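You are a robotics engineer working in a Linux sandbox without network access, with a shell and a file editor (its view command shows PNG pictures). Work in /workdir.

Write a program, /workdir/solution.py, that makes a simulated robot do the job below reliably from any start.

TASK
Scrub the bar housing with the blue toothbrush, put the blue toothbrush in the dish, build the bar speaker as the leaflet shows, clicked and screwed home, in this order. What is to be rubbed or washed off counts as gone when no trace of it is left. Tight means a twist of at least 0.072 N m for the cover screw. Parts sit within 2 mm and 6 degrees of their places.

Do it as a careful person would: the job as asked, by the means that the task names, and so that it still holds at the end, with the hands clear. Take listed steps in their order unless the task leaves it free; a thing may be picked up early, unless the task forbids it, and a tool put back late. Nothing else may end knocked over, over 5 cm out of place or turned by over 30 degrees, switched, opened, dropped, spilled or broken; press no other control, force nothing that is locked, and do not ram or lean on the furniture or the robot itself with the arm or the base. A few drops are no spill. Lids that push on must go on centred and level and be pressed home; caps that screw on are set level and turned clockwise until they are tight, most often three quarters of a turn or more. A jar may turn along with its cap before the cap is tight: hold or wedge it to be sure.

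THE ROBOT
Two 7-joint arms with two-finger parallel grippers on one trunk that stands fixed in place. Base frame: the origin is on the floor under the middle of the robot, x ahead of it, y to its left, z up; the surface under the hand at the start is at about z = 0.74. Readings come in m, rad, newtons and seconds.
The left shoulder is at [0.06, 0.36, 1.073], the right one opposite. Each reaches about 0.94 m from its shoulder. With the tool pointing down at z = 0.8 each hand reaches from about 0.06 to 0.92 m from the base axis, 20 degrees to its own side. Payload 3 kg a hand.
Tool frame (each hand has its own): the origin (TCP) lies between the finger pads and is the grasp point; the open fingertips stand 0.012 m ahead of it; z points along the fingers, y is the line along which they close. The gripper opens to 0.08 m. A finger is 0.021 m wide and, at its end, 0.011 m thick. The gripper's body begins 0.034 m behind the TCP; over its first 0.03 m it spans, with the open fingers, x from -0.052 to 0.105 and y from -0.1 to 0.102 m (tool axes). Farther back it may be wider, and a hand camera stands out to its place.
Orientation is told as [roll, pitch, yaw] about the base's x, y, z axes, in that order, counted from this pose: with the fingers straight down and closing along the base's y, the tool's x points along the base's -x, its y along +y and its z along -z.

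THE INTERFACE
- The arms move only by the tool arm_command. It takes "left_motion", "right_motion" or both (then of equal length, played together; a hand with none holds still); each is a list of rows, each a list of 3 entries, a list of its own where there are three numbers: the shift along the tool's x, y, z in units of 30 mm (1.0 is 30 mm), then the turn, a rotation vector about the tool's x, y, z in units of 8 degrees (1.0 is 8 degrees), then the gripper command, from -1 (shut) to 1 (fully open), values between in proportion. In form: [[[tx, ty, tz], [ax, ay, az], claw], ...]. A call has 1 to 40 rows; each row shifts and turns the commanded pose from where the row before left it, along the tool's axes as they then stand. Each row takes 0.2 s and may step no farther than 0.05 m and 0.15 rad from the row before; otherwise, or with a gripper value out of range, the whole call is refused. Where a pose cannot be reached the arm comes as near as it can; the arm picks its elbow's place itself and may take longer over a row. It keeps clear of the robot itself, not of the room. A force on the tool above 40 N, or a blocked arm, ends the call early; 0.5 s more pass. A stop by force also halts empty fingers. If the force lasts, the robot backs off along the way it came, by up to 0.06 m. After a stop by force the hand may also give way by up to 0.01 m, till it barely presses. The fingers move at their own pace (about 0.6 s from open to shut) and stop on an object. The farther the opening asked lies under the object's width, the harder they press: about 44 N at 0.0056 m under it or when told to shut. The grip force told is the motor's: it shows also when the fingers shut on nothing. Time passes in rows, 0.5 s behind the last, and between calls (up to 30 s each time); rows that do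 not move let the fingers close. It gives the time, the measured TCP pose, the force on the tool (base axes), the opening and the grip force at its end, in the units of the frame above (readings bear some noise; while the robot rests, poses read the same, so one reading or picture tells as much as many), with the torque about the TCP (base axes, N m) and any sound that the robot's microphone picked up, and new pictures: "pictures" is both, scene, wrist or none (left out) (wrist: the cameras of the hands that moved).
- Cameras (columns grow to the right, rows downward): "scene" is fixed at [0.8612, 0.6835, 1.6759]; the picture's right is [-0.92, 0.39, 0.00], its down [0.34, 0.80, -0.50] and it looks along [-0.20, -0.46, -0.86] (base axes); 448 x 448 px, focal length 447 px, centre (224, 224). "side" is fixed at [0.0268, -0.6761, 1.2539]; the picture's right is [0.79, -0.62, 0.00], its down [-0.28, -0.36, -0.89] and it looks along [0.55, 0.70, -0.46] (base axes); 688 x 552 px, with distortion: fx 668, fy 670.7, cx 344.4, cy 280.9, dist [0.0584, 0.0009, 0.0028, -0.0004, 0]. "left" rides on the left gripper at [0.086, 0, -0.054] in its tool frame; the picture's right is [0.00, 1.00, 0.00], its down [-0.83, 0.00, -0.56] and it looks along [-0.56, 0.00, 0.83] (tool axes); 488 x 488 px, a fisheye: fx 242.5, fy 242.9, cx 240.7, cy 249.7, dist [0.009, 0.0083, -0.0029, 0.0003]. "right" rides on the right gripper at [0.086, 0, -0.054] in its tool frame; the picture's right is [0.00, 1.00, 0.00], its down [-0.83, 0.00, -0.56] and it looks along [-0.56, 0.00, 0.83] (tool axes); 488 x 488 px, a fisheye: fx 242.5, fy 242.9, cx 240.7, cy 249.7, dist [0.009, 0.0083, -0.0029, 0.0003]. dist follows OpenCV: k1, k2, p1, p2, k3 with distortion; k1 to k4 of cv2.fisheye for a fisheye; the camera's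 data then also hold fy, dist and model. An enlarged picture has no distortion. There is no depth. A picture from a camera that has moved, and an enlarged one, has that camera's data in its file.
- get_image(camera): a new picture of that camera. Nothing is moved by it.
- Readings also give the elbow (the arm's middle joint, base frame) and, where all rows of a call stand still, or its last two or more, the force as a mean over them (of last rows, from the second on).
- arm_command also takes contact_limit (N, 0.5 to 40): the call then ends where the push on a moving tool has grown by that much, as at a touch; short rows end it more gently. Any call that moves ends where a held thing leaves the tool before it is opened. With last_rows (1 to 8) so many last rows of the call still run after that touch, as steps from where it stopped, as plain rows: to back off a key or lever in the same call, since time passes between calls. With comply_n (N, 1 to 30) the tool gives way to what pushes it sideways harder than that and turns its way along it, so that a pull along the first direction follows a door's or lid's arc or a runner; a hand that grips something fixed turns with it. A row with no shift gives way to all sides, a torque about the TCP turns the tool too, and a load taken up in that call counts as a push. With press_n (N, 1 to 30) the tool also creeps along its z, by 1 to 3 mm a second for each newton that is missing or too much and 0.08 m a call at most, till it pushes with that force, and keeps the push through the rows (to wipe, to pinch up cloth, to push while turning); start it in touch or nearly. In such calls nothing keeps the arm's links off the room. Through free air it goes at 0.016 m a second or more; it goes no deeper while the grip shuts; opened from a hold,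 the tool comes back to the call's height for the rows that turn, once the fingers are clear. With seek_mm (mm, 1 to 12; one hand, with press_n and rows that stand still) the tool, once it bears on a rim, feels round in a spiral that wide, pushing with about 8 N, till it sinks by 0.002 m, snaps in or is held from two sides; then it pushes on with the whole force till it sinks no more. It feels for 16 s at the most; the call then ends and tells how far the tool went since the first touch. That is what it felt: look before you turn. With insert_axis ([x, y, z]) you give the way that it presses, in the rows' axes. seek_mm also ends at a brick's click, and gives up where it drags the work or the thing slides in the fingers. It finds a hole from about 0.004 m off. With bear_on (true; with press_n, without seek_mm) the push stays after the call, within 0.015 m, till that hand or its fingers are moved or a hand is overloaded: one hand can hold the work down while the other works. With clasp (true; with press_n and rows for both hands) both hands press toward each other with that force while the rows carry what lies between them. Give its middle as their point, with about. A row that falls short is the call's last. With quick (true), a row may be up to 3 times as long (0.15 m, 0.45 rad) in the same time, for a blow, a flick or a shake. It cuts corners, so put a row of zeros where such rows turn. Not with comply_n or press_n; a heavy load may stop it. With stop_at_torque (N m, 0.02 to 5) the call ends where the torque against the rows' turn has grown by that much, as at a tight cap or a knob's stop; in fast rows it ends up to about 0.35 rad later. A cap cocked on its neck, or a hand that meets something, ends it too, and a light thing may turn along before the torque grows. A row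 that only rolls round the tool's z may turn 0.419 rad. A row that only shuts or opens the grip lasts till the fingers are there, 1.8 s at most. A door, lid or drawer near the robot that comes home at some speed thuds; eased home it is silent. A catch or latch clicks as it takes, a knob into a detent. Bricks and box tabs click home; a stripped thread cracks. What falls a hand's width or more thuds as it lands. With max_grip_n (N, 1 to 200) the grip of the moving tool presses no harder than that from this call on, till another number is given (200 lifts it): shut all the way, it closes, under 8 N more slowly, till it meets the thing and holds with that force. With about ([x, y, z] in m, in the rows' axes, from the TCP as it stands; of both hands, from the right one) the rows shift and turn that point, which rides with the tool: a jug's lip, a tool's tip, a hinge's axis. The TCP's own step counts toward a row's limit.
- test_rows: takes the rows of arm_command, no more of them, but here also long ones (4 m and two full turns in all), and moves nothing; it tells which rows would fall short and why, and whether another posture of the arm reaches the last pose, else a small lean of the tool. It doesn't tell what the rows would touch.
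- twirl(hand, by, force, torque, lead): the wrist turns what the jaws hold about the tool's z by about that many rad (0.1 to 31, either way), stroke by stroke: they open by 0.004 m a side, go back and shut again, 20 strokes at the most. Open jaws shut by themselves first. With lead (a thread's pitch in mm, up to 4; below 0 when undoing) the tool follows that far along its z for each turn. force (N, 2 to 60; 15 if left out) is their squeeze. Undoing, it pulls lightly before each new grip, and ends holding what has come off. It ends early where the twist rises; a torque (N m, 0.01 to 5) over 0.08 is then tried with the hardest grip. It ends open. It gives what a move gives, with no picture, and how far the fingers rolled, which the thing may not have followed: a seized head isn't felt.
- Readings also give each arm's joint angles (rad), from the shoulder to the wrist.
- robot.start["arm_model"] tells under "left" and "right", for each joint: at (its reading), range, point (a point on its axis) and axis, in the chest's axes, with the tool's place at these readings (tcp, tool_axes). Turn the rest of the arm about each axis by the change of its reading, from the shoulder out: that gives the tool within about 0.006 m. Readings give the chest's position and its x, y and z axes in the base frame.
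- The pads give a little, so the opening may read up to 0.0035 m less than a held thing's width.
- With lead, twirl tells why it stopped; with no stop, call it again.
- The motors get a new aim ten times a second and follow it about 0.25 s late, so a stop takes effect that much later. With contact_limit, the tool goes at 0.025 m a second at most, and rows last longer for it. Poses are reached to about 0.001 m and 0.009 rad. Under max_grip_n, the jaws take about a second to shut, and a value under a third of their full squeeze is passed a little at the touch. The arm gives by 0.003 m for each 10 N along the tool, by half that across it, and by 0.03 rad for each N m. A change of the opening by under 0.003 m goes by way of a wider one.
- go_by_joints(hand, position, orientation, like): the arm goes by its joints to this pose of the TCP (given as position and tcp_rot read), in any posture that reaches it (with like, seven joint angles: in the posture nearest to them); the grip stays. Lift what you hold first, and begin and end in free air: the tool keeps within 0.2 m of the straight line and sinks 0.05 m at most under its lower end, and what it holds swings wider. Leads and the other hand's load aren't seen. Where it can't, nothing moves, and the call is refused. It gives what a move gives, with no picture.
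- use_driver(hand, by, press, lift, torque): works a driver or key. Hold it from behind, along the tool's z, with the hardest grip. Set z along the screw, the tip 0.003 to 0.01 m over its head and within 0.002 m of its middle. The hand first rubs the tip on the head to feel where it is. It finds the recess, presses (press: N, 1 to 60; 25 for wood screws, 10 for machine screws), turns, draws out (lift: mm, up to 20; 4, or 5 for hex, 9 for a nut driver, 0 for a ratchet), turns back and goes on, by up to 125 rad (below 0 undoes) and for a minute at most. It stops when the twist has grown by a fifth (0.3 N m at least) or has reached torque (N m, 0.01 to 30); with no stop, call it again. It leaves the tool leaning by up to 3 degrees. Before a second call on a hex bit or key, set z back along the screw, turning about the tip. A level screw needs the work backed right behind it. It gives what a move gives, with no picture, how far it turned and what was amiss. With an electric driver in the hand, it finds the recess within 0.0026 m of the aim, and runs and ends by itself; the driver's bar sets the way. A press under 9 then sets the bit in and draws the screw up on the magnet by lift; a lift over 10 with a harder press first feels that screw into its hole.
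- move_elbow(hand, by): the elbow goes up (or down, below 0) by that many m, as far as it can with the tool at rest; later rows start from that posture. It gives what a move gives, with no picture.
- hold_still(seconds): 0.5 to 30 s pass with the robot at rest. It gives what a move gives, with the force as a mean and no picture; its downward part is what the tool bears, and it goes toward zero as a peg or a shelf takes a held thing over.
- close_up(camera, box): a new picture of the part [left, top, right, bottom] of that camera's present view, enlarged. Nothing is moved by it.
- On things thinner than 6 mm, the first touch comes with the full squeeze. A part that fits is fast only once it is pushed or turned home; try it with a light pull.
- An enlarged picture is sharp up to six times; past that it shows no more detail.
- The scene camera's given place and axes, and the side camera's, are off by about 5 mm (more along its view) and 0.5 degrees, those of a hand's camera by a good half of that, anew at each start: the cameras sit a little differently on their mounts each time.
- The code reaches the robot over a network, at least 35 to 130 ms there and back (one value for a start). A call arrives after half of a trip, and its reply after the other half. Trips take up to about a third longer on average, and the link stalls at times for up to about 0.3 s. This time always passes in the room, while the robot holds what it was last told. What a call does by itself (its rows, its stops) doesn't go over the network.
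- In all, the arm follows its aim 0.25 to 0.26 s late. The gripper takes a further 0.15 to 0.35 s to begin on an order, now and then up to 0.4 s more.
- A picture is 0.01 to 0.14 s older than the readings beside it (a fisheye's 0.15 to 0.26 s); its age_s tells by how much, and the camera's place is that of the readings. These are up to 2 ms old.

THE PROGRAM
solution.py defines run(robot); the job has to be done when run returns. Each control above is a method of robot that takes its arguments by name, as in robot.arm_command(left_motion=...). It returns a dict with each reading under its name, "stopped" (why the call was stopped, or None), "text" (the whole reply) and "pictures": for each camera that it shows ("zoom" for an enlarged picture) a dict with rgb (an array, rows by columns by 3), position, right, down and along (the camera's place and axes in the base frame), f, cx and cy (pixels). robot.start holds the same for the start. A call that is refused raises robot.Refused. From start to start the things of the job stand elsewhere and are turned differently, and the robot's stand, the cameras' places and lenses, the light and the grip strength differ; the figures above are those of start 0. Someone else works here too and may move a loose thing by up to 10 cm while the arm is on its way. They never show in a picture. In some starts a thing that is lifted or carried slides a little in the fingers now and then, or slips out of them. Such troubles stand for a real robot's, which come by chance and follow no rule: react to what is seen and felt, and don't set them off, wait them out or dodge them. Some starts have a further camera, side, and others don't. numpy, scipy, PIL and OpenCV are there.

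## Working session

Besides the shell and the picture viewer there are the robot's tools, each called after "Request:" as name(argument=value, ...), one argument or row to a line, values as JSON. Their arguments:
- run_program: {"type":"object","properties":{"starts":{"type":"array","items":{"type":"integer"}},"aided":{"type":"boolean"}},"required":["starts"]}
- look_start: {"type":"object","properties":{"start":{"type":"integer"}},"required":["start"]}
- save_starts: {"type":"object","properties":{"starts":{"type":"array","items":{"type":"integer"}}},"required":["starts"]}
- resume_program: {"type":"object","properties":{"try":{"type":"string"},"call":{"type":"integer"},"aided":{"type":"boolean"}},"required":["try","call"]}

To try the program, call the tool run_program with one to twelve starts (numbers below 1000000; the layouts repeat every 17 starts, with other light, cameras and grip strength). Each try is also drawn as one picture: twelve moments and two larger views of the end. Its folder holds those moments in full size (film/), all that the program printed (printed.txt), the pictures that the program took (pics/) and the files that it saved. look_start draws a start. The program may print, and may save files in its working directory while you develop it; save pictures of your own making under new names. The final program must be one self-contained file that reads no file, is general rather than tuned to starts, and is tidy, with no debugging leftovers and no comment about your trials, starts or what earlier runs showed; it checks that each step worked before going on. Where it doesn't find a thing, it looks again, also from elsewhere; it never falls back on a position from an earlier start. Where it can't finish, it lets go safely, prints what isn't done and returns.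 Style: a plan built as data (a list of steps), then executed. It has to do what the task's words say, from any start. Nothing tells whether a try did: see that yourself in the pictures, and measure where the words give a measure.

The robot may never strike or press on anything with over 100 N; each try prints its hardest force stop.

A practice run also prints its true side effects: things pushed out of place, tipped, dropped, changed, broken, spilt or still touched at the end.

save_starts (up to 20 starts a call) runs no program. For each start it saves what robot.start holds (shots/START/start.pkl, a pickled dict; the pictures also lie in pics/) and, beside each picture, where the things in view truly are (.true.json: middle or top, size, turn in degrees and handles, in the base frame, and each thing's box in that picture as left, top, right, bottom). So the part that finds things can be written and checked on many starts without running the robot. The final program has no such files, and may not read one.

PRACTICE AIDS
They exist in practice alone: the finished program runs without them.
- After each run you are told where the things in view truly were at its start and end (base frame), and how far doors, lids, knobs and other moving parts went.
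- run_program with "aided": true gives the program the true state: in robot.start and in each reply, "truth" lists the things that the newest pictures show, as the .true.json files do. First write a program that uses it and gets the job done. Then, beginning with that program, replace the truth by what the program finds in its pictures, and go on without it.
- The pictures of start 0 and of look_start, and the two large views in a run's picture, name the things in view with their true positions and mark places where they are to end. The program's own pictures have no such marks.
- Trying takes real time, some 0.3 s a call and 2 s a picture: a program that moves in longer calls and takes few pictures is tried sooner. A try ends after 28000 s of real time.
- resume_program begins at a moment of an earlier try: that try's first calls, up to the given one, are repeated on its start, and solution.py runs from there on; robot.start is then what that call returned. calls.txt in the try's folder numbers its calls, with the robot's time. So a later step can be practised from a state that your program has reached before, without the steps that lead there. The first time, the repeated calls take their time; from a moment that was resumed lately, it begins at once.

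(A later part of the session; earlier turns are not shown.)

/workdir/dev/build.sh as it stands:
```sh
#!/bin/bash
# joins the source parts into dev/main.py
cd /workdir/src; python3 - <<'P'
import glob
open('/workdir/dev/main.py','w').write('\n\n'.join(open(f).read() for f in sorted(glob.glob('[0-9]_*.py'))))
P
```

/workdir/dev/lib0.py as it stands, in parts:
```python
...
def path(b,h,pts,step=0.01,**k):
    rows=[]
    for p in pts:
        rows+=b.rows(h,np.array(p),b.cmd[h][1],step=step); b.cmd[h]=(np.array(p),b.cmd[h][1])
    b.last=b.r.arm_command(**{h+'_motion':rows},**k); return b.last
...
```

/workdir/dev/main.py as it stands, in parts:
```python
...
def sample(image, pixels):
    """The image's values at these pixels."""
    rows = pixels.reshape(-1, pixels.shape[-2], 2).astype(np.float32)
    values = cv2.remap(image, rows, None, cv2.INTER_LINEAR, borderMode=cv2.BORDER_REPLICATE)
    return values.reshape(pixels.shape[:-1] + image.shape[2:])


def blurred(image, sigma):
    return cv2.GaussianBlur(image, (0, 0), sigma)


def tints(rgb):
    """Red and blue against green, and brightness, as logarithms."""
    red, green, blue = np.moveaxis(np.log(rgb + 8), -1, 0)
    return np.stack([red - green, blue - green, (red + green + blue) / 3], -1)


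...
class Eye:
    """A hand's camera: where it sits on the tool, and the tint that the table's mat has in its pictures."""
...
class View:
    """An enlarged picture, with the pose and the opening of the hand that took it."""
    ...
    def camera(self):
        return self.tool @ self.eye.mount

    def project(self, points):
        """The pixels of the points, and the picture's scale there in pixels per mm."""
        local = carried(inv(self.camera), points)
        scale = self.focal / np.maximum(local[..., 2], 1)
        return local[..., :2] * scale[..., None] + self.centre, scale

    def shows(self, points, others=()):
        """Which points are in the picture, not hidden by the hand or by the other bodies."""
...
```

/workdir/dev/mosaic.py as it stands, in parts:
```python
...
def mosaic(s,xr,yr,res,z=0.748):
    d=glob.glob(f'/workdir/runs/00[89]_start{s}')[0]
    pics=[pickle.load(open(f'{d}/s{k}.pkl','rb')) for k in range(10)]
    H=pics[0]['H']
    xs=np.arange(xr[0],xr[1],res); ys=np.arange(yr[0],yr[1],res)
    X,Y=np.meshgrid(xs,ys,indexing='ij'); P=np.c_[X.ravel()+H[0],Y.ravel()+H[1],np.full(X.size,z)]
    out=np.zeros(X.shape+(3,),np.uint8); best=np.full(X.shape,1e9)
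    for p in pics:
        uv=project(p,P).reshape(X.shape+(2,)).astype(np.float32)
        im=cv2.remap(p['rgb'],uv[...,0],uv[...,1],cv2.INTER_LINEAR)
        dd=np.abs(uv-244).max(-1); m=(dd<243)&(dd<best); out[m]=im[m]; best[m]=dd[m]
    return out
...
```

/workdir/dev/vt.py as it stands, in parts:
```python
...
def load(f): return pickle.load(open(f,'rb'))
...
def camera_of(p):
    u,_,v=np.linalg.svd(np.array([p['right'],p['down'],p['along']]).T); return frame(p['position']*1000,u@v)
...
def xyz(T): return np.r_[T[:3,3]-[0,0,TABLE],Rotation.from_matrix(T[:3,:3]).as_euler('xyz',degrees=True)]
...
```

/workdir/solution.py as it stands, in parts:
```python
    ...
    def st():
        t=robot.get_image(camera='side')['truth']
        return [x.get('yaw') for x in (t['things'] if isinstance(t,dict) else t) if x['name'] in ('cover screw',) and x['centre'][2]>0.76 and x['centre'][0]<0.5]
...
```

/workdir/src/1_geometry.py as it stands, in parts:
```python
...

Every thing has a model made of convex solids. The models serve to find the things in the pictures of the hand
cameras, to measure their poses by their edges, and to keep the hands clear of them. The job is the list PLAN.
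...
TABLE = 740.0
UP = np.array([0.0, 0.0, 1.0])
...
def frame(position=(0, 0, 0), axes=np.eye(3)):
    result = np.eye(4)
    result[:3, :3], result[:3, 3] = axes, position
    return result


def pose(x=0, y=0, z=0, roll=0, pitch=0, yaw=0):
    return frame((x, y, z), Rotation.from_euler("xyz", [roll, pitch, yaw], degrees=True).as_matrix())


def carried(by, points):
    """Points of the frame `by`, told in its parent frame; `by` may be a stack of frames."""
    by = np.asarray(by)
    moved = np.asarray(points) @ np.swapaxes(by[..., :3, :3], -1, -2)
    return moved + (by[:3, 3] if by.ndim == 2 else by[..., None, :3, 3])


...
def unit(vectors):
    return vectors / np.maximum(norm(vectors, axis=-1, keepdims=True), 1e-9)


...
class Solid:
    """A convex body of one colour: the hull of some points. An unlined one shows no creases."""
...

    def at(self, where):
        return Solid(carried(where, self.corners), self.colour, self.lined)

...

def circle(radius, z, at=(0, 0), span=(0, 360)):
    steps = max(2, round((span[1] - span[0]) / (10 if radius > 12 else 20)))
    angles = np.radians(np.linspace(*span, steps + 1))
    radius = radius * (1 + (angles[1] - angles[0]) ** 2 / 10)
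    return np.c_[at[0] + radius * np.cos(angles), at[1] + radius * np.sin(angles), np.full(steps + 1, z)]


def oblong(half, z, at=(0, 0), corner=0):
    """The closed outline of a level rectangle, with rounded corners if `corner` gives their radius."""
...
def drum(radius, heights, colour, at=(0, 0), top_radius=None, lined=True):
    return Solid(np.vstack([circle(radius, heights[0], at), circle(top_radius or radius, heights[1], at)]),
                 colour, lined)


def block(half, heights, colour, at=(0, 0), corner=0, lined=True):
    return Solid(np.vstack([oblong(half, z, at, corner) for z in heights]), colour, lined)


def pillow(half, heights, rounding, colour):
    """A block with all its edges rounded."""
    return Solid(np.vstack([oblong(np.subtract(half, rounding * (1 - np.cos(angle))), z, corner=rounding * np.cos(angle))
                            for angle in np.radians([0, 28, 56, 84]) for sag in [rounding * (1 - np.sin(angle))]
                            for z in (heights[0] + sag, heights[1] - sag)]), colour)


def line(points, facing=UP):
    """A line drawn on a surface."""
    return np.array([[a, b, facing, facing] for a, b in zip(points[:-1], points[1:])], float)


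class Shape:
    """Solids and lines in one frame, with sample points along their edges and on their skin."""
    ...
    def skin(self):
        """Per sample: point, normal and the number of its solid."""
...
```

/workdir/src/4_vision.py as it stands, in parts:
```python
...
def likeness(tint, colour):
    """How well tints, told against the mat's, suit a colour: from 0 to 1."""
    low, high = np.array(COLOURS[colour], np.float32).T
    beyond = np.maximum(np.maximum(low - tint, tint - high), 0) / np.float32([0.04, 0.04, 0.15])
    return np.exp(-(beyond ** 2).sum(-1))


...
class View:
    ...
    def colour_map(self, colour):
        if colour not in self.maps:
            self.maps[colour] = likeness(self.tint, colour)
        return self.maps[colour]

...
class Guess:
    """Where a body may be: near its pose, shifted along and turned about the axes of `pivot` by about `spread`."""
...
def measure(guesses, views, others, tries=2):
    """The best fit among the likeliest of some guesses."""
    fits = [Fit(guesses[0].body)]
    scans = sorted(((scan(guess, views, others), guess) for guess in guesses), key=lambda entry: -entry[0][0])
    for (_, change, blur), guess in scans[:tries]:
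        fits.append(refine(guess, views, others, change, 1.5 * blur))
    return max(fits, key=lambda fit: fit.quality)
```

View /tmp/a.png

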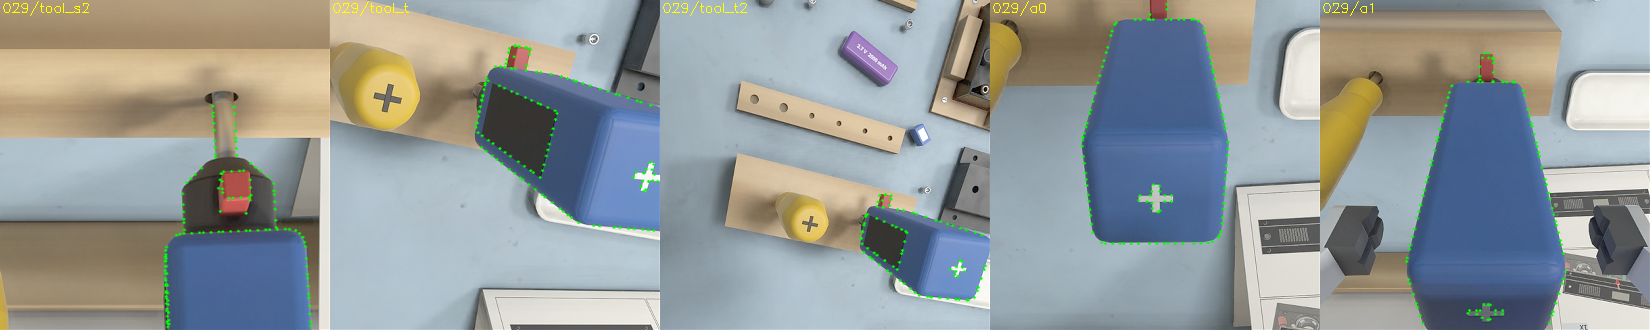

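```bash
cd /workdir; cat > src/2_things.py <<'E'
# ---------------------------------------------------------------------------------------------------------------------
# The things. Each stands upright on z = 0 of its frame, turned as it belongs in the housing, whose length is along y.

# Ranges of red and blue against green and of brightness, as logarithms, with the mat's own taken off.
COLOURS = {
    "mat": [(-0.06, 0.05), (-0.06, 0.05), (-0.9, 0.5)],
    "tan": [(0.33, 0.65), (-0.65, -0.33), (-1.0, 0.5)],
    "dark": [(0.08, 0.32), (-0.25, 0.0), (-3.0, -0.5)],
    "grey": [(0.12, 0.26), (-0.2, -0.06), (-0.9, 0.1)],
    "white": [(0.12, 0.28), (-0.24, -0.06), (-0.3, 0.8)],
    "steel": [(0.08, 0.28), (-0.22, -0.03), (-0.9, 0.8)],
    "red": [(0.55, 1.6), (-0.45, -0.05), (-2.0, 0.2)],
    "green": [(-0.8, -0.08), (-0.7, -0.28), (-1.6, 0.1)],
    "purple": [(0.35, 0.8), (0.15, 0.75), (-1.5, 0.3)],
    "blue": [(-0.7, -0.08), (0.15, 0.8), (-1.6, 0.2)],
    "yellow": [(0.28, 0.6), (-1.8, -0.7), (-1.2, 0.3)],
}
SIGNS = (-1, 1)
QUARTERS = list(product(SIGNS, SIGNS))
STANDING = (pose(),)
LYING = pose(roll=90)


@dataclass(frozen=True)
class Grip:
    """Where the pads meet a thing, how wide it is there, and the yaws that the hand may have."""
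    at: tuple
    width: float
    yaws: tuple = tuple(range(0, 360, 15))


@dataclass(eq=False)
class Kind:
    name: str
    shape: Shape
    turns: int = 1  # how many times in a full turn about its z it is the same; 24 stands for round
    rests: tuple = STANDING  # the ways in which it may lie
    grips: tuple = ()
    least: float = 0.3  # the quality that a fit must have


@dataclass(eq=False)
class Body:
    kind: Kind
    pose: np.ndarray

    @property
    def shape(self):
        return self.kind.shape

    @property
    def middle(self):
        return carried(self.pose, self.shape.middle)

    def gap(self, points):
        return self.shape.gap(carried(inv(self.pose), points))

    def hides(self, points, eye):
        back = inv(self.pose)
        return self.shape.hides(carried(back, points), carried(back, eye))


SCREW_PLACES = [(38.5 * i, 181 * j) for i, j in QUARTERS]
BOARD_PINS = [(0, -29), (-19, 29), (19, 29)]
FLOOR, RIM = 12.5, 35.0


def housing_shape():
    pieces = [block((47.8, 199.7), (9, FLOOR), "dark", lined=False), line(oblong((45.4, 197.3), FLOOR)),
              line(oblong((47.8, 199.7), RIM)), line(oblong((45.4, 197.3), RIM)),
              drum(20.7, (FLOOR, 19), "dark"), *(line(circle(radius, 19)) for radius in (18.7, 12.4, 10.5))]
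    for side in SIGNS:
        pieces += [block((1.2, 199.7), (9, RIM), "dark", (46.6 * side, 0), lined=False),
                   block((47.8, 1.2), (9, RIM), "dark", (0, 198.5 * side), lined=False),
                   drum(7.5, (FLOOR, 22.5), "dark", (0, 181 * side), 6.7), line(circle(5.45, 22.5, (0, 181 * side))),
                   block((1.25, 12), (11, 21), "dark", (34.15 * side, 56))]
    for i, j in QUARTERS:
        post = (0, 118 * j + 36 * i)
        rib = [circle(radius, 24.4, span=(25, 65)) * (i, j, 1) for radius in (31.1, 33)]
        pieces += [drum(4.9, (11, 30.8), "dark", post), drum(2.45, (30.8, 39), "dark", post),
                   block((5.85, 1.25), (11, 21), "dark", (29.55 * i, 56 + 13.3 * j))]
        for seat in (np.array([0, 118 * side, 0]) for side in SIGNS):
            pieces += [Solid(np.vstack([*rib, *(arc * (1, 1, 0.5) for arc in rib)]) + seat, "dark", lined=False),
                       line(np.vstack([rib[0], rib[1][::-1], rib[0][:1]]) + seat)]
    for at in SCREW_PLACES:
        pieces += [drum(5.45, (11, RIM), "dark", at), line(circle(2.65, RIM, at))]
    for at in BOARD_PINS:
        pieces += [drum(3.3, (11, 25.6), "dark", at), drum(1.55, (25.6, 31.2), "dark", at)]
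    return Shape(*pieces)


def driver_shape():
    window = np.vstack([circle(25.6, 6.8, span=(-25, 25)), circle(19.6, 12.6, span=(-25, 25))[::-1]])
    windows = [carried(pose(yaw=yaw), window) for yaw in (0, 90, 180, 270)]
    return Shape(drum(29, (0, 3.1), "white"), drum(25.9, (3.1, 6.5), "steel"),
                 drum(25.5, (6.5, 12.5), "steel", top_radius=19.3, lined=False),
                 *(Solid(np.vstack([corners, corners - UP]), "dark") for corners in windows),
                 drum(18, (12.5, 15.7), "steel", lined=False), drum(18, (15.7, 22.8), "dark"),
                 drum(16.7, (22.8, 25.8), "white"), block((1.2, 9.5), (8, 17), "white", (23.3, 0)))


def brush_shape():
    """The brush lies along y with its head at -y and its bristles down; its axis is at z = 12."""
    profile = [(-62, 2.7, 2.3), (-42, 2.7, 2.4), (-20, 4.2, 3.5), (2, 6.4, 5.4), (16, 6.3, 5.4), (28, 5.6, 4.6),
               (58, 6.6, 5.6), (78, 6.3, 5.4), (88, 4.8, 4.0), (95.5, 1.5, 1.2)]
    rings = [circle(1, 0)[:, [0, 2, 1]] * (wide, 0, high) + (0, y, 12) for y, wide, high in profile]
    head = [(side * x, y, z) for side in SIGNS for z in (9.6, 14.2)
            for x, y in [(2.7, -61), (6.2, -69), (6.2, -89.5), (3.7, -93.5)]]
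    return Shape(*(Solid(np.vstack(pair), "blue" if k in (3, 6) else "white", lined=False)
                   for k, pair in enumerate(zip(rings, rings[1:]))),
                 Solid(head, "white"), block((5, 11.5), (0, 9.6), "steel", (0, -80)))


def electric_driver_shape():
    """The bit's tip is at z = 0."""
    arm = [(5.1, 1.15), (1.15, 1.15), (1.15, 5.1)]
    cross = [(i * x, j * y, 220) for i, j in [(1, 1), (-1, 1), (-1, -1), (1, -1)] for x, y in arm[::i * j]]
    panel = oblong((13.2, 36.6), 0, (0, 152.6))[:, [0, 2, 1]]
    return Shape(pillow((20.65, 20.65), (112, 220), 5, "blue"), line(cross + cross[:1]),
                 *(line(panel + (0, 20.7 * side, 0), (0, side, 0)) for side in SIGNS),
                 Solid(np.vstack([circle(14.2, 112), circle(14.2, 93), circle(7, 86)]), "dark", lined=False),
                 Solid(np.vstack([circle(3.3, 86), circle(3.3, 7), circle(0.8, 0)]), lined=False),
                 block((9, 4), (98.2, 106.2), "red", (-22, 0)))


def channel(half, height, wall):
    return Shape(block(half, (0, 3), "tan", lined=False),
                 *(block((wall / 2, half[1]), (0, height), "tan", (side * (half[0] - wall / 2), 0)) for side in SIGNS))


HOUSING = Kind("housing", housing_shape(), least=0.2)
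NEST = Kind("nest", Shape(
    block((67.8, 221.8), (0, 7.2), "tan"), block((47.8, 199.7), (7.2, RIM), "dark", lined=False),
    line(oblong((47.8, 199.7), RIM)), *(block((8, 149.7), (7.2, 21.4), "tan", (57.7 * side, 0)) for side in SIGNS),
    *(block((29.7, 9), (7.2, 21.4), "tan", (0, 210.9 * side)) for side in SIGNS)), turns=2)
BATTERY = Kind("battery", Shape(pillow((31.8, 11), (0, 18), 3, "purple")), turns=2)
GASKET = Kind("gasket", Shape(drum(29, (0, 5), None), line(circle(23.5, 5))), turns=24)
DRIVER = Kind("driver", driver_shape())
BOARD = Kind("main board", Shape(
    block((25, 35), (0, 1.6), "green"), block((8, 9.75), (1.6, 14.8), "steel", (-9.1, 10)),
    block((5.1, 9.55), (1.6, 9), "white", (11, -8)), line(oblong((2.05, 6.6), 9, (11, -8))),
    *(line(circle(radius, 1.6, at)) for at in BOARD_PINS for radius in (2, 3.15))))
PLUG = Kind("blue plug", Shape(block((5.95, 10.95), (6, 19.4), "blue"), block((1.8, 6), (0, 6), None),
                               block((3.9, 7), (19.4, 19.6), "steel")), turns=2)
CLAMP = Kind("clamp", Shape(block((7.9, 43), (13.8, 21.8), "white"),
                            *(drum(6.1, (0, 13.8), "steel", (0, 36 * side)) for side in SIGNS)), turns=2)
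TUBE = Kind("bass tube", Shape(drum(11.45, (0, 31), "red"), line(circle(9.5, 31))), turns=24)
COVER = Kind("cover", Shape(
    block((47.9, 200), (4.3, 6.7), "dark"), block((27.85, 200), (6.7, 27.3), "dark"),
    block((15, 30), (27.3, 27.4), "white"), block((45, 197), (0, 4.3), None, lined=False),
    *(line(circle(3.4, 6.7, at)) for at in SCREW_PLACES), *(line(circle(4.4, 27.3, (0, 181 * side))) for side in SIGNS),
    *(line(oblong((17, 1.28), 27.3, (0, side * y))) for side in SIGNS for y in range(75, 146, 7))), turns=2)
FOOT = Kind("rubber foot", Shape(Solid(np.vstack([circle(9, 5.2), circle(9, 13.4), circle(8.6, 14.5), circle(7.6, 15)]),
                                       "grey"), drum(3.5, (0, 5.2), None)), turns=24)
SCREW = Kind("screw", Shape(Solid(np.vstack([circle(4.45, 9.7), circle(4.45, 12.7), circle(3.6, 13.8)]), "steel"),
                            drum(2.45, (0, 9.7), "steel"), line(circle(2.9, 13.8))), turns=24)
BRUSH = Kind("toothbrush", brush_shape())
DISH = Kind("dish", Shape(
    block((32, 117), (0, 4), "white", corner=11, lined=False), line(oblong((35, 120), 16, corner=14)),
    *(block((2, 110), (0, 16), "white", (33 * side, 0), lined=False) for side in SIGNS),
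    *(block((28, 2), (0, 16), "white", (0, 118 * side), lined=False) for side in SIGNS)), turns=2)
ELECTRIC_DRIVER = Kind("electric driver", electric_driver_shape())
TOOL_BLOCK = Kind("tool block", Shape(block((35, 95), (0, 70), "tan"),
                                      *(line(circle(4.8, 70, (0, 42 * side))) for side in SIGNS)), turns=2)
HAND_DRIVER = Kind("hand driver", Shape(Solid(np.vstack([circle(11, 84), circle(16, 175), circle(11, 191)]), "yellow"),
                                        drum(3.3, (0, 84), None)), turns=24)
STRIP = Kind("strip", Shape(block((13.9, 94), (0, 12.1), "tan")), turns=2)
RAIL = Kind("rail", channel((16, 85), 9.7, 5.8), turns=2)
SLOT = Kind("slotted block", channel((16, 20), 15.6, 13.7), turns=2)
CRADLE = Kind("cradle", channel((12.8, 20), 9.9, 5.6), turns=2)
BRUSH_REST = Kind("brush rest", Shape(block((11, 67), (0, 4), "tan"),
                                      *(block((8, 5), (4, 22), "tan", (0, 57 * side)) for side in SIGNS)), turns=2)
LEAFLET = Kind("leaflet", Shape(Solid([(x, 210 * side, z) for side in SIGNS
                                       for x, z in [(0, 0), (150, 287), (175, 0)]], "white")))
TAPE = Kind("tape", Shape(drum(55, (0, 25), "blue")), turns=24)

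PALM = Kind("palm", Shape(block((22, 103), (-112, -34), None), block((12, 16), (-80, -42), None, at=(-39, 0))))
FINGER = Kind("finger", Shape(
    block((9, 6), (-5.5, 12), None, at=(0, 6)),
    Solid([(x, y, z) for x in (-10.5, 10.5) for y, z in [(0, -5.5), (13, -5.5), (25, -21), (25, -34), (4, -34)]])))
MOUNT = frame((86, 0, -54), np.array([[0, 1, 0], [-0.8268, 0, -0.5625], [-0.5625, 0, 0.8268]]).T)
MOUNT_SPREAD = (2, 2, 2, 0.3, 0.3, 0.3)


def hand_bodies(tool, opening):
    return [Body(PALM, tool), *(Body(FINGER, tool @ pose(yaw=yaw) @ pose(y=opening / 2)) for yaw in (0, 180))]
E
sed -i 's/^def line(points, facing=UP):/def line(points, facing=UP):/' src/1_geometry.py; dev/build.sh
cat >> dev/vt.py <<'E'
def mat_tint(p):
    t=tints(blurred(p['rgb'].astype(np.float32),1.5)); h,w=t.shape[:2]; t=t[::3,::3].reshape(-1,3)
    t=t[t[:,1]-t[:,0]>0.12]
    c=np.median(t,0)
    for _ in range(5): c=np.median(t[norm(t[:,:2]-c[:2],axis=1)<0.05],0)
    return c
def survey(s):
    d=glob.glob(f'/workdir/runs/00[89]_start{s}')[0]; st=load(f'/workdir/shots/{s}/start.pkl'); vs=[]; truth=[]
    eyes={h:Eye(MOUNT,mat_tint(st['pictures'][h])) for h in ('left','right')}
    for k in range(10):
        p=load(f'{d}/s{k}.pkl'); v=View(p,eyes['left' if k<6 else 'right'],camera_of(p)@inv(MOUNT),80); v.name=f'L{s} s{k}'; v.raw=p; vs.append(v)
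        for t in p['truth'] or []:
            if not any(t['name']==u['name'] and norm(np.subtract(t['centre'],u['centre']))<.004 for u in truth): truth.append(t)
    return vs,truth,p['H']*1000
E
cat > /tmp/t.py <<'E'
import sys; sys.path.insert(0,'/workdir/dev')
from vt import *
K={'bar battery':(BATTERY,90),'bar driver':(DRIVER,90),'bass tube':(TUBE,0),'driver clamp':(CLAMP,90),'rubber foot':(FOOT,0),'main board':(BOARD,90),'bar cover':(COVER,90),'blue toothbrush':(BRUSH,90),'bar housing':(HOUSING,90),'driver gasket':(GASKET,0)}
S={}
for s in range(17):
    vs,truth,H=survey(s)
    if s==0: print({t['name'] for t in truth})
    print(s,vs[0].eye.mat,vs[9].eye.mat,*[mat_tint(v.raw)-v.eye.mat for v in vs[0:10:3]])
    bs=[]
    for t in truth:
        if t['name'] in K and t['tilt']<3:
            k,y=K[t['name']]; c=np.array(t['centre'])*1000; z=0 if k is HOUSING else c[2]-TABLE-k.shape.middle[2]
            bs.append(Body(k,pose(c[0],c[1],TABLE+z,yaw=t['yaw']+y)))
    for k,o in ((NEST,(0,0,0)),(TOOL_BLOCK,(205,-335,0)),(STRIP,(110,-350,0)),(DISH,(260,-85,0)),(ELECTRIC_DRIVER,(205,-293,6)),(HAND_DRIVER,(205,-377,6)),(RAIL,(-35,345,0))): bs.append(Body(k,frame(H+o)))
    for b in bs:
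        for v in vs:
            P,N,O=b.shape.skin; Q=carried(b.pose,P); keep=((unit(v.camera[:3,3]-Q)*(N@b.pose[:3,:3].T)).sum(1)>.4)
            col=np.array([x.colour or '' for x in b.shape.solids])[O]
            if b.kind is GASKET: keep&=norm(P[:,:2],axis=1)>24.5; col[:]='g'
            keep[keep]=v.shows(Q[keep],[b]+[x for x in bs if x.kind in(TOOL_BLOCK,ELECTRIC_DRIVER)])
            if keep.sum()<3: continue
            T=sample(v.tint,v.project(Q[keep])[0])
            for c in set(col[keep]): S.setdefault((b.kind.name,c),{}).setdefault(s,[]).append(T[col[keep]==c])
for k,d in S.items():
    A=np.vstack([np.vstack(x) for x in d.values()]); M=np.array([np.median(np.vstack(x),0) for x in d.values()])
    print('%-26s'%(k[0]+' '+k[1]),'10/90%',*np.quantile(A,[.1,.9],axis=0).T,' medians',*np.quantile(M,[0,1],axis=0).T)
E
python3 /tmp/t.py
```

```text
Traceback (most recent call last):
  File "/tmp/t.py", line 6, in <module>
    vs,truth,H=survey(s)
               ~~~~~~^^^
  File "/workdir/dev/vt.py", line 87, in survey
    if not any(t['name']==u['name'] and norm(np.subtract(t['centre'],u['centre']))<.004 for u in truth): truth.append(t)
           ~~~^^^^^^^^^^^^^^^^^^^^^^^^^^^^^^^^^^^^^^^^^^^^^^^^^^^^^^^^^^^^^^^^^^^^^^^^^^^^^^^^^^^^^^^^^
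  File "/workdir/dev/vt.py", line 87, in <genexpr>
    if not any(t['name']==u['name'] and norm(np.subtract(t['centre'],u['centre']))<.004 for u in truth): truth.append(t)
                                                         ~^^^^^^^^^^
KeyError: 'centre'
```

```bash
cd /workdir; sed -i "s/            if not any(t\['name'\]==u/            if 'centre' in t and not any(t['name']==u/" dev/vt.py; python3 /tmp/t.py
```

```text
{'bar cover', 'bar housing', 'bar driver', 'blue toothbrush', 'bar battery', 'rubber foot', 'driver clamp', 'bass tube', 'driver gasket', 'main board'}
0 [-0.11  0.06  4.9 ] [-0.15  0.09  4.63] [-0.   -0.   -0.03] [-0.01  0.   -0.13] [0.   0.   0.05] [-0.    0.    0.13]
1 [-0.19  0.13  4.98] [-0.23  0.2   4.8 ] [ 0.01 -0.    0.16] [-0.01  0.   -0.01] [ 0.   -0.    0.08] [-0.    0.    0.02]
2 [-0.15  0.11  4.97] [-0.17  0.1   4.67] [ 0.  -0.   0.1] [-0.01  0.   -0.03] [-0.    0.   -0.03] [-0.    0.   -0.06]
3 [-0.21  0.13  5.16] [-0.18  0.11  4.92] [ 0.    0.   -0.05] [-0.   -0.    0.07] [ 0.    0.   -0.01] [-0.    0.   -0.08]
4 [-0.2   0.15  5.09] [-0.23  0.18  4.67] [ 0.   -0.    0.02] [-0.01  0.   -0.13] [ 0.   -0.    0.03] [-0.    0.    0.01]
5 [-0.17  0.12  4.97] [-0.17  0.12  4.72] [-0.   -0.    0.01] [-0.01  0.   -0.08] [0.   0.   0.01] [-0.01  0.   -0.05]
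6 [-0.17  0.09  5.1 ] [-0.16  0.08  4.95] [ 0.   -0.    0.06] [-0.01  0.    0.  ] [ 0.01 -0.   -0.  ] [-0.    0.   -0.09]
7 [-0.16  0.09  5.14] [-0.19  0.1   4.89] [-0.    0.   -0.06] [-0.    0.   -0.14] [0.01 0.   0.01] [-0.    0.    0.02]
8 [-0.14  0.13  4.96] [-0.18  0.16  4.71] [ 0.   -0.    0.03] [-0.    0.   -0.01] [ 0.   -0.    0.01] [-0.    0.   -0.08]
9 [-0.18  0.11  4.96] [-0.17  0.1   4.72] [ 0.   -0.   -0.03] [-0.01  0.   -0.04] [ 0.   -0.    0.09] [-0.01  0.    0.05]
10 [-0.18  0.1   4.98] [-0.16  0.12  4.7 ] [-0.  0.  0.] [-0.01  0.   -0.08] [ 0.   -0.    0.11] [-0.    0.   -0.02]
11 [-0.1   0.1   5.01] [-0.14  0.1   4.79] [ 0.   -0.    0.01] [-0.01 -0.   -0.03] [ 0.01 -0.    0.09] [-0.    0.    0.02]
12 [-0.18  0.14  5.18] [-0.21  0.17  4.78] [ 0.   -0.    0.08] [-0.01  0.   -0.14] [ 0.    0.01 -0.  ] [-0.01  0.    0.04]
13 [-0.19  0.16  5.17] [-0.18  0.14  4.95] [ 0.    0.   -0.08] [-0.01  0.   -0.17] [-0.   -0.   -0.01] [-0.    0.   -0.08]
14 [-0.18  0.1   4.99] [-0.17  0.09  4.85] [ 0.   -0.    0.07] [-0.01  0.   -0.07] [0.   0.   0.07] [-0.    0.   -0.12]
15 [-0.12  0.06  5.07] [-0.17  0.08  5.03] [ 0.   -0.   -0.02] [-0.    0.    0.01] [ 0.   -0.    0.01] [-0.    0.   -0.12]
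16 [-0.19  0.11  5.28] [-0.11  0.07  4.73] [ 0.    0.   -0.06] [-0.01  0.   -0.02] [ 0.   -0.   -0.05] [-0.    0.    0.04]
housing dark               10/90% [0.14 0.22] [-0.14 -0.05] [-1.72 -0.25]  medians [0.15 0.17] [-0.1  -0.09] [-1.16 -0.86]
cover dark                 10/90% [0.13 0.16] [-0.11 -0.08] [-1.1  -0.55]  medians [0.14 0.16] [-0.1  -0.09] [-0.91 -0.79]
cover white                10/90% [0.15 0.16] [-0.14 -0.13] [-0.42  0.2 ]  medians [0.15 0.16] [-0.15 -0.13] [-0.14  0.19]
gasket g                   10/90% [0.02 0.28] [-0.26 -0.01] [-0.85  0.  ]  medians [0.14 0.16] [-0.09 -0.08] [-0.61  0.  ]
driver white               10/90% [0.03 0.13] [-0.14 -0.02] [-0.59  0.29]  medians [0.11 0.12] [-0.13 -0.11] [-0.16  0.26]
driver steel               10/90% [0.06 0.13] [-0.11 -0.03] [-0.88  0.25]  medians [0.07 0.13] [-0.09 -0.04] [-0.67  0.08]
driver dark                10/90% [0.06 0.14] [-0.13 -0.03] [-1.66  0.14]  medians [0.09 0.12] [-0.09 -0.06] [-0.96 -0.14]
bass tube red              10/90% [0.15 1.33] [-0.31 -0.  ] [-1.71 -0.31]  medians [0.76 1.1 ] [-0.21 -0.06] [-1.06 -0.65]
battery purple             10/90% [0.2  0.57] [0.12 0.65] [-0.7   0.05]  medians [0.32 0.54] [0.27 0.6 ] [-0.62  0.13]
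clamp white                10/90% [0.03 0.17] [-0.14 -0.02] [-0.3   0.36]  medians [0.15 0.17] [-0.14 -0.12] [0.11 0.37]
clamp steel                10/90% [-0.    0.14] [-0.12  0.01] [-0.98 -0.06]  medians [-0.02  0.13] [-0.12  0.02] [-0.78 -0.07]
rubber foot grey           10/90% [0.03 0.15] [-0.1  -0.01] [-0.64 -0.03]  medians [0.12 0.15] [-0.09 -0.07] [-0.35 -0.05]
nest dark                  10/90% [0.14 0.21] [-0.14 -0.05] [-2.2  -0.31]  medians [0.15 0.17] [-0.11 -0.09] [-1.21 -0.94]
nest tan                   10/90% [0.21 0.34] [-0.37 -0.19] [-0.77  0.06]  medians [0.3  0.33] [-0.35 -0.32] [-0.35 -0.09]
tool block tan             10/90% [0.33 0.4 ] [-0.5  -0.41] [-0.68  0.09]  medians [0.36 0.37] [-0.45 -0.44] [-0.35 -0.14]
strip tan                  10/90% [0.29 0.37] [-0.46 -0.32] [-0.33  0.13]  medians [0.33 0.36] [-0.43 -0.4 ] [-0.16  0.04]
dish white                 10/90% [0.15 0.18] [-0.16 -0.13] [-0.1   0.55]  medians [0.16 0.17] [-0.15 -0.14] [0.11 0.3 ]
electric driver blue       10/90% [-0.33 -0.2 ] [0.4  0.49] [-1.   -0.67]  medians [-0.3  -0.25] [0.45 0.48] [-1.   -0.72]
electric driver            10/90% [0.21 0.38] [-0.46 -0.02] [-1.15 -0.76]  medians [-0.06  0.7 ] [-0.5   0.36] [-1.27 -0.43]
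electric driver red        10/90% [-0.06  1.37] [-0.42  0.44] [-1.13 -0.36]  medians [0.36 1.34] [-0.3  -0.01] [-1.04 -0.69]
hand driver                10/90% [0.35 0.5 ] [-0.68 -0.39] [-1.79 -0.73]  medians [0.31 0.52] [-0.69 -0.34] [-1.82 -0.41]
hand driver yellow         10/90% [0.17 0.43] [-1.18 -0.21] [-0.89 -0.48]  medians [0.38 0.4 ] [-1.12 -1.03] [-0.86 -0.62]
rail tan                   10/90% [0.15 0.35] [-0.42 -0.09] [-0.98 -0.09]  medians [0.32 0.34] [-0.38 -0.36] [-0.39 -0.16]
main board steel           10/90% [0.01 0.16] [-0.2  -0.09] [-0.68  0.4 ]  medians [0.09 0.15] [-0.13 -0.09] [-0.76  0.43]
main board white           10/90% [-0.01  0.18] [-0.26 -0.17] [-0.7   0.33]  medians [0.06 0.18] [-0.21 -0.17] [-0.5   0.19]
main board green           10/90% [-0.35  0.02] [-0.45 -0.17] [-1.08 -0.07]  medians [-0.3  -0.05] [-0.43 -0.24] [-1.18 -0.13]
rubber foot                10/90% [0.07 0.12] [-0.06 -0.05] [-1.18 -0.64]  medians [0.11 0.11] [-0.06 -0.06] [-0.83 -0.83]
electric driver dark       10/90% [-0.27 -0.27] [0.48 0.48] [-0.77 -0.77]  medians [-0.27 -0.27] [0.48 0.48] [-0.77 -0.77]
```

```bash
cd /workdir; python3 - <<'E'
s=open('src/2_things.py').read()
a=s.index('COLOURS = {'); b=s.index('SIGNS =')
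s=s[:a]+'''COLOURS = {
    "tan": [(0.27, 0.44), (-0.54, -0.28), (-1.2, 0.3)],
    "dark": [(0.09, 0.25), (-0.16, -0.04), (-3.0, -0.55)],
    "grey": [(0.11, 0.18), (-0.12, -0.06), (-1.0, 0.05)],
    "white": [(0.10, 0.20), (-0.22, -0.09), (-0.4, 0.9)],
    "steel": [(0.07, 0.19), (-0.17, -0.04), (-1.0, 0.9)],
    "red": [(0.5, 1.7), (-0.35, 0.0), (-2.2, 0.2)],
    "green": [(-0.5, 0.03), (-0.55, -0.18), (-1.7, 0.2)],
    "purple": [(0.24, 0.7), (0.18, 0.8), (-1.5, 0.3)],
    "blue": [(-0.7, -0.03), (0.14, 0.8), (-1.7, 0.2)],
    "yellow": [(0.3, 0.5), (-1.5, -0.75), (-1.4, 0.2)],
}
'''+s[b:]
s=s.replace('''GASKET = Kind("gasket", Shape(drum(29, (0, 5), None), line(circle(23.5, 5))), turns=24)''','''GASKET = Kind("gasket", Shape(
    *(Solid(np.vstack([circle(radius, z, span=(start, start + 20)) for radius in (23.9, 29) for z in (0, 5)]), "grey",
            lined=False) for start in range(0, 360, 20)),
    *(line(circle(radius, z)) for radius in (23.5, 29) for z in (0, 5))), turns=24)''')
s=s.replace('''line(circle(2.9, 13.8))), turns=24)''','''line(circle(2.9, 13.8))), turns=24,
             rests=(pose(), pose(roll=79)))''')
s=s.replace('''drum(3.5, (0, 5.2), None)), turns=24)''','''drum(3.5, (0, 5.2), None)), turns=24,
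            rests=(pose(), LYING, pose(roll=45)))''')
s=s.replace('''class Body:
    kind: Kind
    pose: np.ndarray
''','''class Body:
    kind: Kind
    pose: np.ndarray
    views: tuple = ()  # the pictures that showed it where it now is
''')
s=s.replace('''    def gap(self, points):
        return self.shape.gap(carried(inv''','''    @property
    def corners(self):
        return carried(self.pose, self.shape.corners)

    def gap(self, points):
        return self.shape.gap(carried(inv''')
open('src/2_things.py','w').write(s)
s=open('src/4_vision.py').read()
s=s.replace("np.float32([0.04, 0.04, 0.15])","np.float32([0.035, 0.035, 0.15])")
open('src/4_vision.py','w').write(s)
s=open('src/1_geometry.py').read()
a=s.index('    def at(self, where)'); b=s.index('def circle(')
s=s[:a].rstrip()+'\n\n\n'+s[b:]
open('src/1_geometry.py','w').write(s)
E
cat > src/3_relief.py <<'E'
# ---------------------------------------------------------------------------------------------------------------------
# The bench seen from above

class Grid:
    """Square cells over a level rectangle: rows run along x, columns along y."""

    def __init__(self, low, high, cell):
        self.low, self.cell = np.array(low[:2], float), cell
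        self.size = tuple(np.ceil((np.array(high[:2]) - self.low) / cell).astype(int) + 1)

    def places(self, z=0.0):
        x, y = (np.indices(self.size) * self.cell) + self.low[:, None, None]
        return np.stack([x, y, np.broadcast_to(z, self.size)], -1)

    def index(self, points):
        cells = np.clip(np.rint((points[..., :2] - self.low) / self.cell), 0, np.subtract(self.size, 1)).astype(int)
        return cells[..., 0], cells[..., 1]

    def disc(self, radius):
        steps = np.arange(-int(radius / self.cell), int(radius / self.cell) + 1) * self.cell
        return (np.hypot(*np.meshgrid(steps, steps)) <= radius + 0.2 * self.cell).astype(np.uint8)


class Relief:
    """The heights and colours of the bodies' upper sides. What stays above it can come and go vertically."""

    def __init__(self, bodies, grid, ground=TABLE):
        self.grid, self.widened = grid, {}
        self.heights, self.colours = np.full(grid.size, ground, np.float32), np.full(grid.size, "", "U8")
        places = grid.places()
        for body in bodies:
            for solid in body.shape.solids:
                rows, columns = grid.index(carried(body.pose, solid.corners))
                window = np.s_[rows.min():rows.max() + 1, columns.min():columns.max() + 1]
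                planes = solid.planes @ inv(body.pose)
                steep = np.where(np.abs(planes[:, 2]) < 1e-4, 1e-4, planes[:, 2])
                levels = -(places[window][..., :2] @ planes[:, :2].T + planes[:, 3]) / steep
                top = levels[..., steep > 0].min(-1)
                higher = (top >= levels[..., steep < 0].max(-1)) & (top > self.heights[window])
                self.heights[window][higher], self.colours[window][higher] = top[higher], solid.colour or ""

    def under(self, points, margin=0.0):
        """The greatest height within the margin of each point."""
        if margin not in self.widened:
            self.widened[margin] = cv2.dilate(self.heights, self.grid.disc(margin))
        return self.widened[margin][self.grid.index(points)]

    def headroom(self, points, margin=0.0):
        return (points[..., 2] - self.under(points, margin)).min(-1)


def around(point, half, cell):
    return Grid(np.subtract(point[:2], half), np.add(point[:2], half), cell)
E
cat >> src/4_vision.py <<'E'


def mosaic(views, colours, grid, height, others):
    """How well each cell at this height suits each colour in the views that see it best; and which cells are seen."""
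    coarse = Grid(grid.low, grid.low + np.subtract(grid.size, 1) * grid.cell, max(grid.cell, 5)).places(height)
    sums, total = {colour: np.zeros(grid.size, np.float32) for colour in colours}, np.zeros(grid.size, np.float32)
    stretch = np.diag([grid.cell / max(grid.cell, 5)] * 2 + [1])
    for view in views:
        points = coarse.reshape(-1, 3)
        weights = view.shows(points, others) * unit(view.camera[:3, 3] - points)[:, 2] ** 6 * view.project(points)[1] ** 2
        if not weights.any():
            continue
        lens = np.array([[view.focal, 0, view.centre[0]], [0, view.focal, view.centre[1]], [0, 0, 1]])
        plane = np.array([[0, grid.cell, grid.low[0]], [grid.cell, 0, grid.low[1]], [0, 0, height], [0, 0, 1]])
        weights = warped(weights.reshape(coarse.shape[:2]).astype(np.float32), stretch, grid)
        weights *= warped(np.ones(view.rgb.shape[:2], np.float32), lens @ inv(view.camera)[:3] @ plane, grid) > 0.99
        total += weights
        for colour in colours:
            sums[colour] += weights * warped(view.colour_map(colour), lens @ inv(view.camera)[:3] @ plane, grid)
    return {colour: sums[colour] / (total + 1e-6) for colour in colours}, total > 1e-4


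def warped(image, to_image, grid):
    return cv2.warpPerspective(image, to_image, grid.size[::-1], flags=cv2.INTER_LINEAR | cv2.WARP_INVERSE_MAP)


def resting(kind, rest):
    """The pose in which the kind lies so on z = 0, with its middle over the origin."""
    turned = Body(kind, rest)
    return frame(-np.r_[turned.middle[:2], turned.corners[:, 2].min()]) @ rest


def sightings(kind, views, area, others, floor, count):
    """The places at which the colours suit the kind as seen from above, best first, as (score, x, y, yaw, rest)."""
    size = kind.shape.radius
    grid = Grid(*area, max(1.0, size / 30))
    found = []
    for rest in kind.rests:
        round_ = kind.turns == 24 and abs(rest[2, 2]) > 0.99
        yaws = [0] if round_ else np.arange(0, 180 if kind.turns == 2 else 360, np.clip(700 / size, 3, 30))
        patch = around((0, 0), grid.cell * np.ceil((size + 6) / grid.cell + 2), grid.cell)
        tops = [Relief([Body(kind, pose(yaw=yaw) @ resting(kind, rest))], patch, 0) for yaw in yaws]
        colours, counts = np.unique(tops[0].colours[tops[0].colours != ""], return_counts=True)
        key = colours[counts.argmax()]
        maps, _ = mosaic(views, colours, grid, floor + 0.8 * tops[0].heights[tops[0].colours == key].mean(), others)
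        scores = []
        for top in tops:
            inside = (top.heights > 0).astype(np.uint8)
            ring = cv2.dilate(inside, patch.disc(4 + 2 * grid.cell)) - cv2.dilate(inside, patch.disc(grid.cell))
            kernels = {colour: (top.colours == colour) / counts.sum() for colour in colours}
            kernels[key] = kernels[key] - 0.8 * ring / ring.sum()
            scores.append(sum(cv2.filter2D(maps[colour], -1, kernels[colour].astype(np.float32)) for colour in colours))
        best, which = np.max(scores, 0), np.argmax(scores, 0)
        for _ in range(count):
            cell = np.unravel_index(best.argmax(), best.shape)
            if best[cell] < 0.1:
                break
            found.append((best[cell], *(grid.low + np.array(cell) * grid.cell), yaws[which[cell]], rest))
            cv2.circle(best, cell[::-1], int(0.7 * size / grid.cell), 0, -1)
    return sorted(found, key=lambda entry: -entry[0])


def ways_to_lie(kind, x, y, yaw, rest, others):
    """Guesses for a thing seen from above: flat on what is under it, or leaning on that."""
    lying = resting(kind, rest)
    height = np.ptp(Body(kind, lying).corners[:, 2])
    loose = 1.0 + kind.shape.radius / 40 + height / 12
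    turn = 0 if kind.turns == 24 and abs(rest[2, 2]) > 0.99 else np.clip(400 / kind.shape.radius, 2, 15)
    flips = {1: (0, 90, 180, 270) if kind is DRIVER else (0, 180), 2: (0,), 24: (0, 180) if turn else (0,)}[kind.turns]
    start = Body(kind, pose(x, y, TABLE, yaw=yaw) @ lying)
    ground = Relief(others, around((x, y), kind.shape.radius + 3, max(1.0, kind.shape.radius / 30)))
    under = ground.under(carried(start.pose, kind.shape.skin[0]), 1.5) - TABLE if kind.grips else np.zeros(1)
    step = under.max()
    levels = [(0, 0.1, 0.1)] if np.mean(under > 2) < 0.3 else []
    if step > 2:
        levels += [(step, 0.3, 0.5), (step / 2, step / 4, 7)]
    if 0.1 < abs(rest[2, 2]) < 0.9:
        levels = [(level, 1.5, 10) for level, _, _ in levels]
    return [Guess(Body(kind, pose(x, y, TABLE + level, yaw=yaw + flip) @ lying), (loose, loose, play, tilt, tilt, turn))
            for level, play, tilt in levels for flip in flips]


def best_views(views, body, others, count=3):
    """The views that show most of the body, and most clearly."""
    points = carried(body.pose, body.shape.skin[0][::10])
    worth = [view.shows(points, [other for other in others if other.middle[2] > body.middle[2] + 10]).mean() ** 2
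             * view.project(body.middle)[1] for view in views]
    return [views[k] for k in np.argsort(worth)[::-1][:count] if worth[k] > 0.02 * max(worth)]


def search(kind, views, area, others, count=1, floor=TABLE):
    """Up to `count` good fits of the kind in the views, apart from each other and from the other bodies."""
    tall = [body for body in others if body.corners[:, 2].max() > floor + 17 or body.kind.grips]
    fits = []
    for score, x, y, yaw, rest in sightings(kind, views, area, tall, floor, count + 3):
        sure = [fit for fit in fits if fit.quality > kind.least + 0.2]
        if len(sure) >= count and all(norm(fit.body.middle[:2] - (x, y)) > kind.shape.radius for fit in sure):
            continue
        guesses = ways_to_lie(kind, x, y, yaw, rest, others)
        chosen = best_views(views, guesses[0].body, others, 3 if kind.shape.radius < 80 else 6)
        fit = measure(guesses, chosen, others, tries=min(len(guesses), 4))
        fit.body.views, fit.score = tuple(chosen), score
        rivals = [other for other in fits if norm(other.body.middle - fit.body.middle) < kind.shape.radius]
        if fit.seen > 60 and all(fit.quality > other.quality for other in rivals):
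            fits = [other for other in fits if all(other is not rival for rival in rivals)] + [fit]
    return sorted(fits, key=lambda fit: -fit.quality)
E
cat > dev/ts.py <<'E'
import sys; sys.path.insert(0,'/workdir/dev')
from vt import *
for k in (BATTERY,GASKET,DRIVER,BOARD,PLUG,CLAMP,TUBE,FOOT,SCREW,BRUSH): k.grips=k.grips or (1,)
ORDER=[(NEST,1),(COVER,1),(TOOL_BLOCK,1),(LEAFLET,1),(DISH,1),(STRIP,1),(RAIL,1),(BOARD,1),(SLOT,1),(CRADLE,1),(BRUSH,1),(BATTERY,1),(TUBE,2),(DRIVER,2),(CLAMP,2),(GASKET,2),(PLUG,1),(FOOT,2),(SCREW,4)]
for s in map(int,sys.argv[1:]):
    vs,truth,H=survey(s); known=[]; area=(H[:2]+(-130,-620),H[:2]+(520,600))
    for kind,n in ORDER:
        t=time.time(); fs=search(kind,vs,area,known,n)
        print(s,'%-12s %.1fs'%(kind.name,time.time()-t),*['| %s s%.2f e%.2f c%.2f q%.2f'%(np.round(xyz(f.body.pose)-np.r_[H[:2],0,0,0,0]).astype(int),f.score,f.edges,f.colour,f.quality) for f in fs[:n+1]],flush=True)
        known+=[f.body for f in fs[:n] if f.good]
        if kind is TOOL_BLOCK: known+=[Body(ELECTRIC_DRIVER,frame(H+(205,-293,6))),Body(HAND_DRIVER,frame(H+(205,-377,6)))]
E
dev/build.sh; time python3 dev/ts.py 0
```

```text
0 nest         2.8s | [-1  0  0  0  0  0] s0.78 e0.67 c0.85 q0.60
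0 cover        2.0s | [142  33   0   0   0   0] s0.93 e0.50 c0.93 q0.48 | [-125  -76    0    0    0   -1] s0.33 e0.08 c0.32 q0.04
0 tool block   1.1s | [ 205 -335    0    0    0    0] s0.75 e0.64 c0.85 q0.57
0 leaflet      1.7s | [ 80 549   0   0   0  91] s0.25 e0.35 c0.97 q0.34 | [ 405   -9    0    0    0 -180] s0.52 e0.32 c0.56 q0.22
0 dish         0.9s | [258 -85   0   0   0   1] s0.96 e0.60 c0.88 q0.55
0 strip        1.2s | [ 110 -346    0    0    0    0] s0.94 e0.77 c0.99 q0.77
0 rail         1.2s | [-37 345   0   0   0   0] s0.81 e0.59 c0.71 q0.47 | [ 108 -335    0    0    0    0] s0.85 e0.54 c0.21 q0.24
0 main board   7.0s | [ -72 -319    0    0    0 -105] s0.38 e0.32 c0.47 q0.20 | [ 259 -180   16    0    0   90] s0.14 e0.32 c0.19 q0.14
0 slotted block 1.4s | [-39 395   0   0   0   2] s0.86 e0.39 c0.76 q0.32 | [-35 347   0   0   0   0] s0.86 e0.35 c0.80 q0.30
0 cradle       1.4s | [ 110 -420    0    0    0  176] s0.81 e0.77 c1.00 q0.77
0 toothbrush   3.1s | [247 161   0   0   0   0] s0.83 e0.65 c0.91 q0.61
0 battery      1.9s | [  37 -312    0    0    0   73] s0.78 e0.47 c0.88 q0.43
0 bass tube    0.9s | [265 316   0   0   0   0] s0.45 e0.64 c0.93 q0.61 | [111 442   0   0   0   0] s0.69 e0.66 c0.68 q0.51
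0 driver       8.6s | [149 339   0   0   0 121] s0.62 e0.58 c0.82 q0.51 | [206 503   0   0   0  50] s0.66 e0.51 c0.82 q0.44 | [416 -24   0   0   0 134] s0.38 e0.23 c0.66 q0.17
0 clamp        1.6s | [135 555  11   0 -17  90] s0.74 e0.55 c1.00 q0.55 | [-93  81   0   0   0  -4] s0.76 e0.64 c0.80 q0.55
0 gasket       0.9s | [-35 393   5  -1   1   0] s0.90 e0.73 c0.92 q0.69 | [-37 299   8   0   0   0] s0.63 e0.65 c0.84 q0.58
0 blue plug    3.1s | [  97 -230    0    0    0  137] s0.74 e0.56 c0.73 q0.46 | [108  99  13   1   0   1] s0.47 e0.28 c0.36 q0.16
0 rubber foot  7.2s | [ -36 -444    0    0    0    0] s0.97 e0.64 c0.88 q0.59 | [  10 -431    0    0    0    0] s0.95 e0.60 c0.92 q0.57
0 screw        5.2s | [  13 -479    0    0    0    0] s0.92 e0.60 c0.92 q0.57 | [182 506  15  80   0  -2] s0.74 e0.51 c0.98 q0.50 | [  -8 -280    0    0    0    0] s0.94 e0.52 c0.95 q0.50 | [ 157 -199    0    0    0    0] s0.94 e0.51 c0.91 q0.48 | [109 234   6  83   0 -88] s0.80 e0.48 c0.88 q0.43
real	0m54.205s
user	0m55.092s
sys	0m4.498s
```

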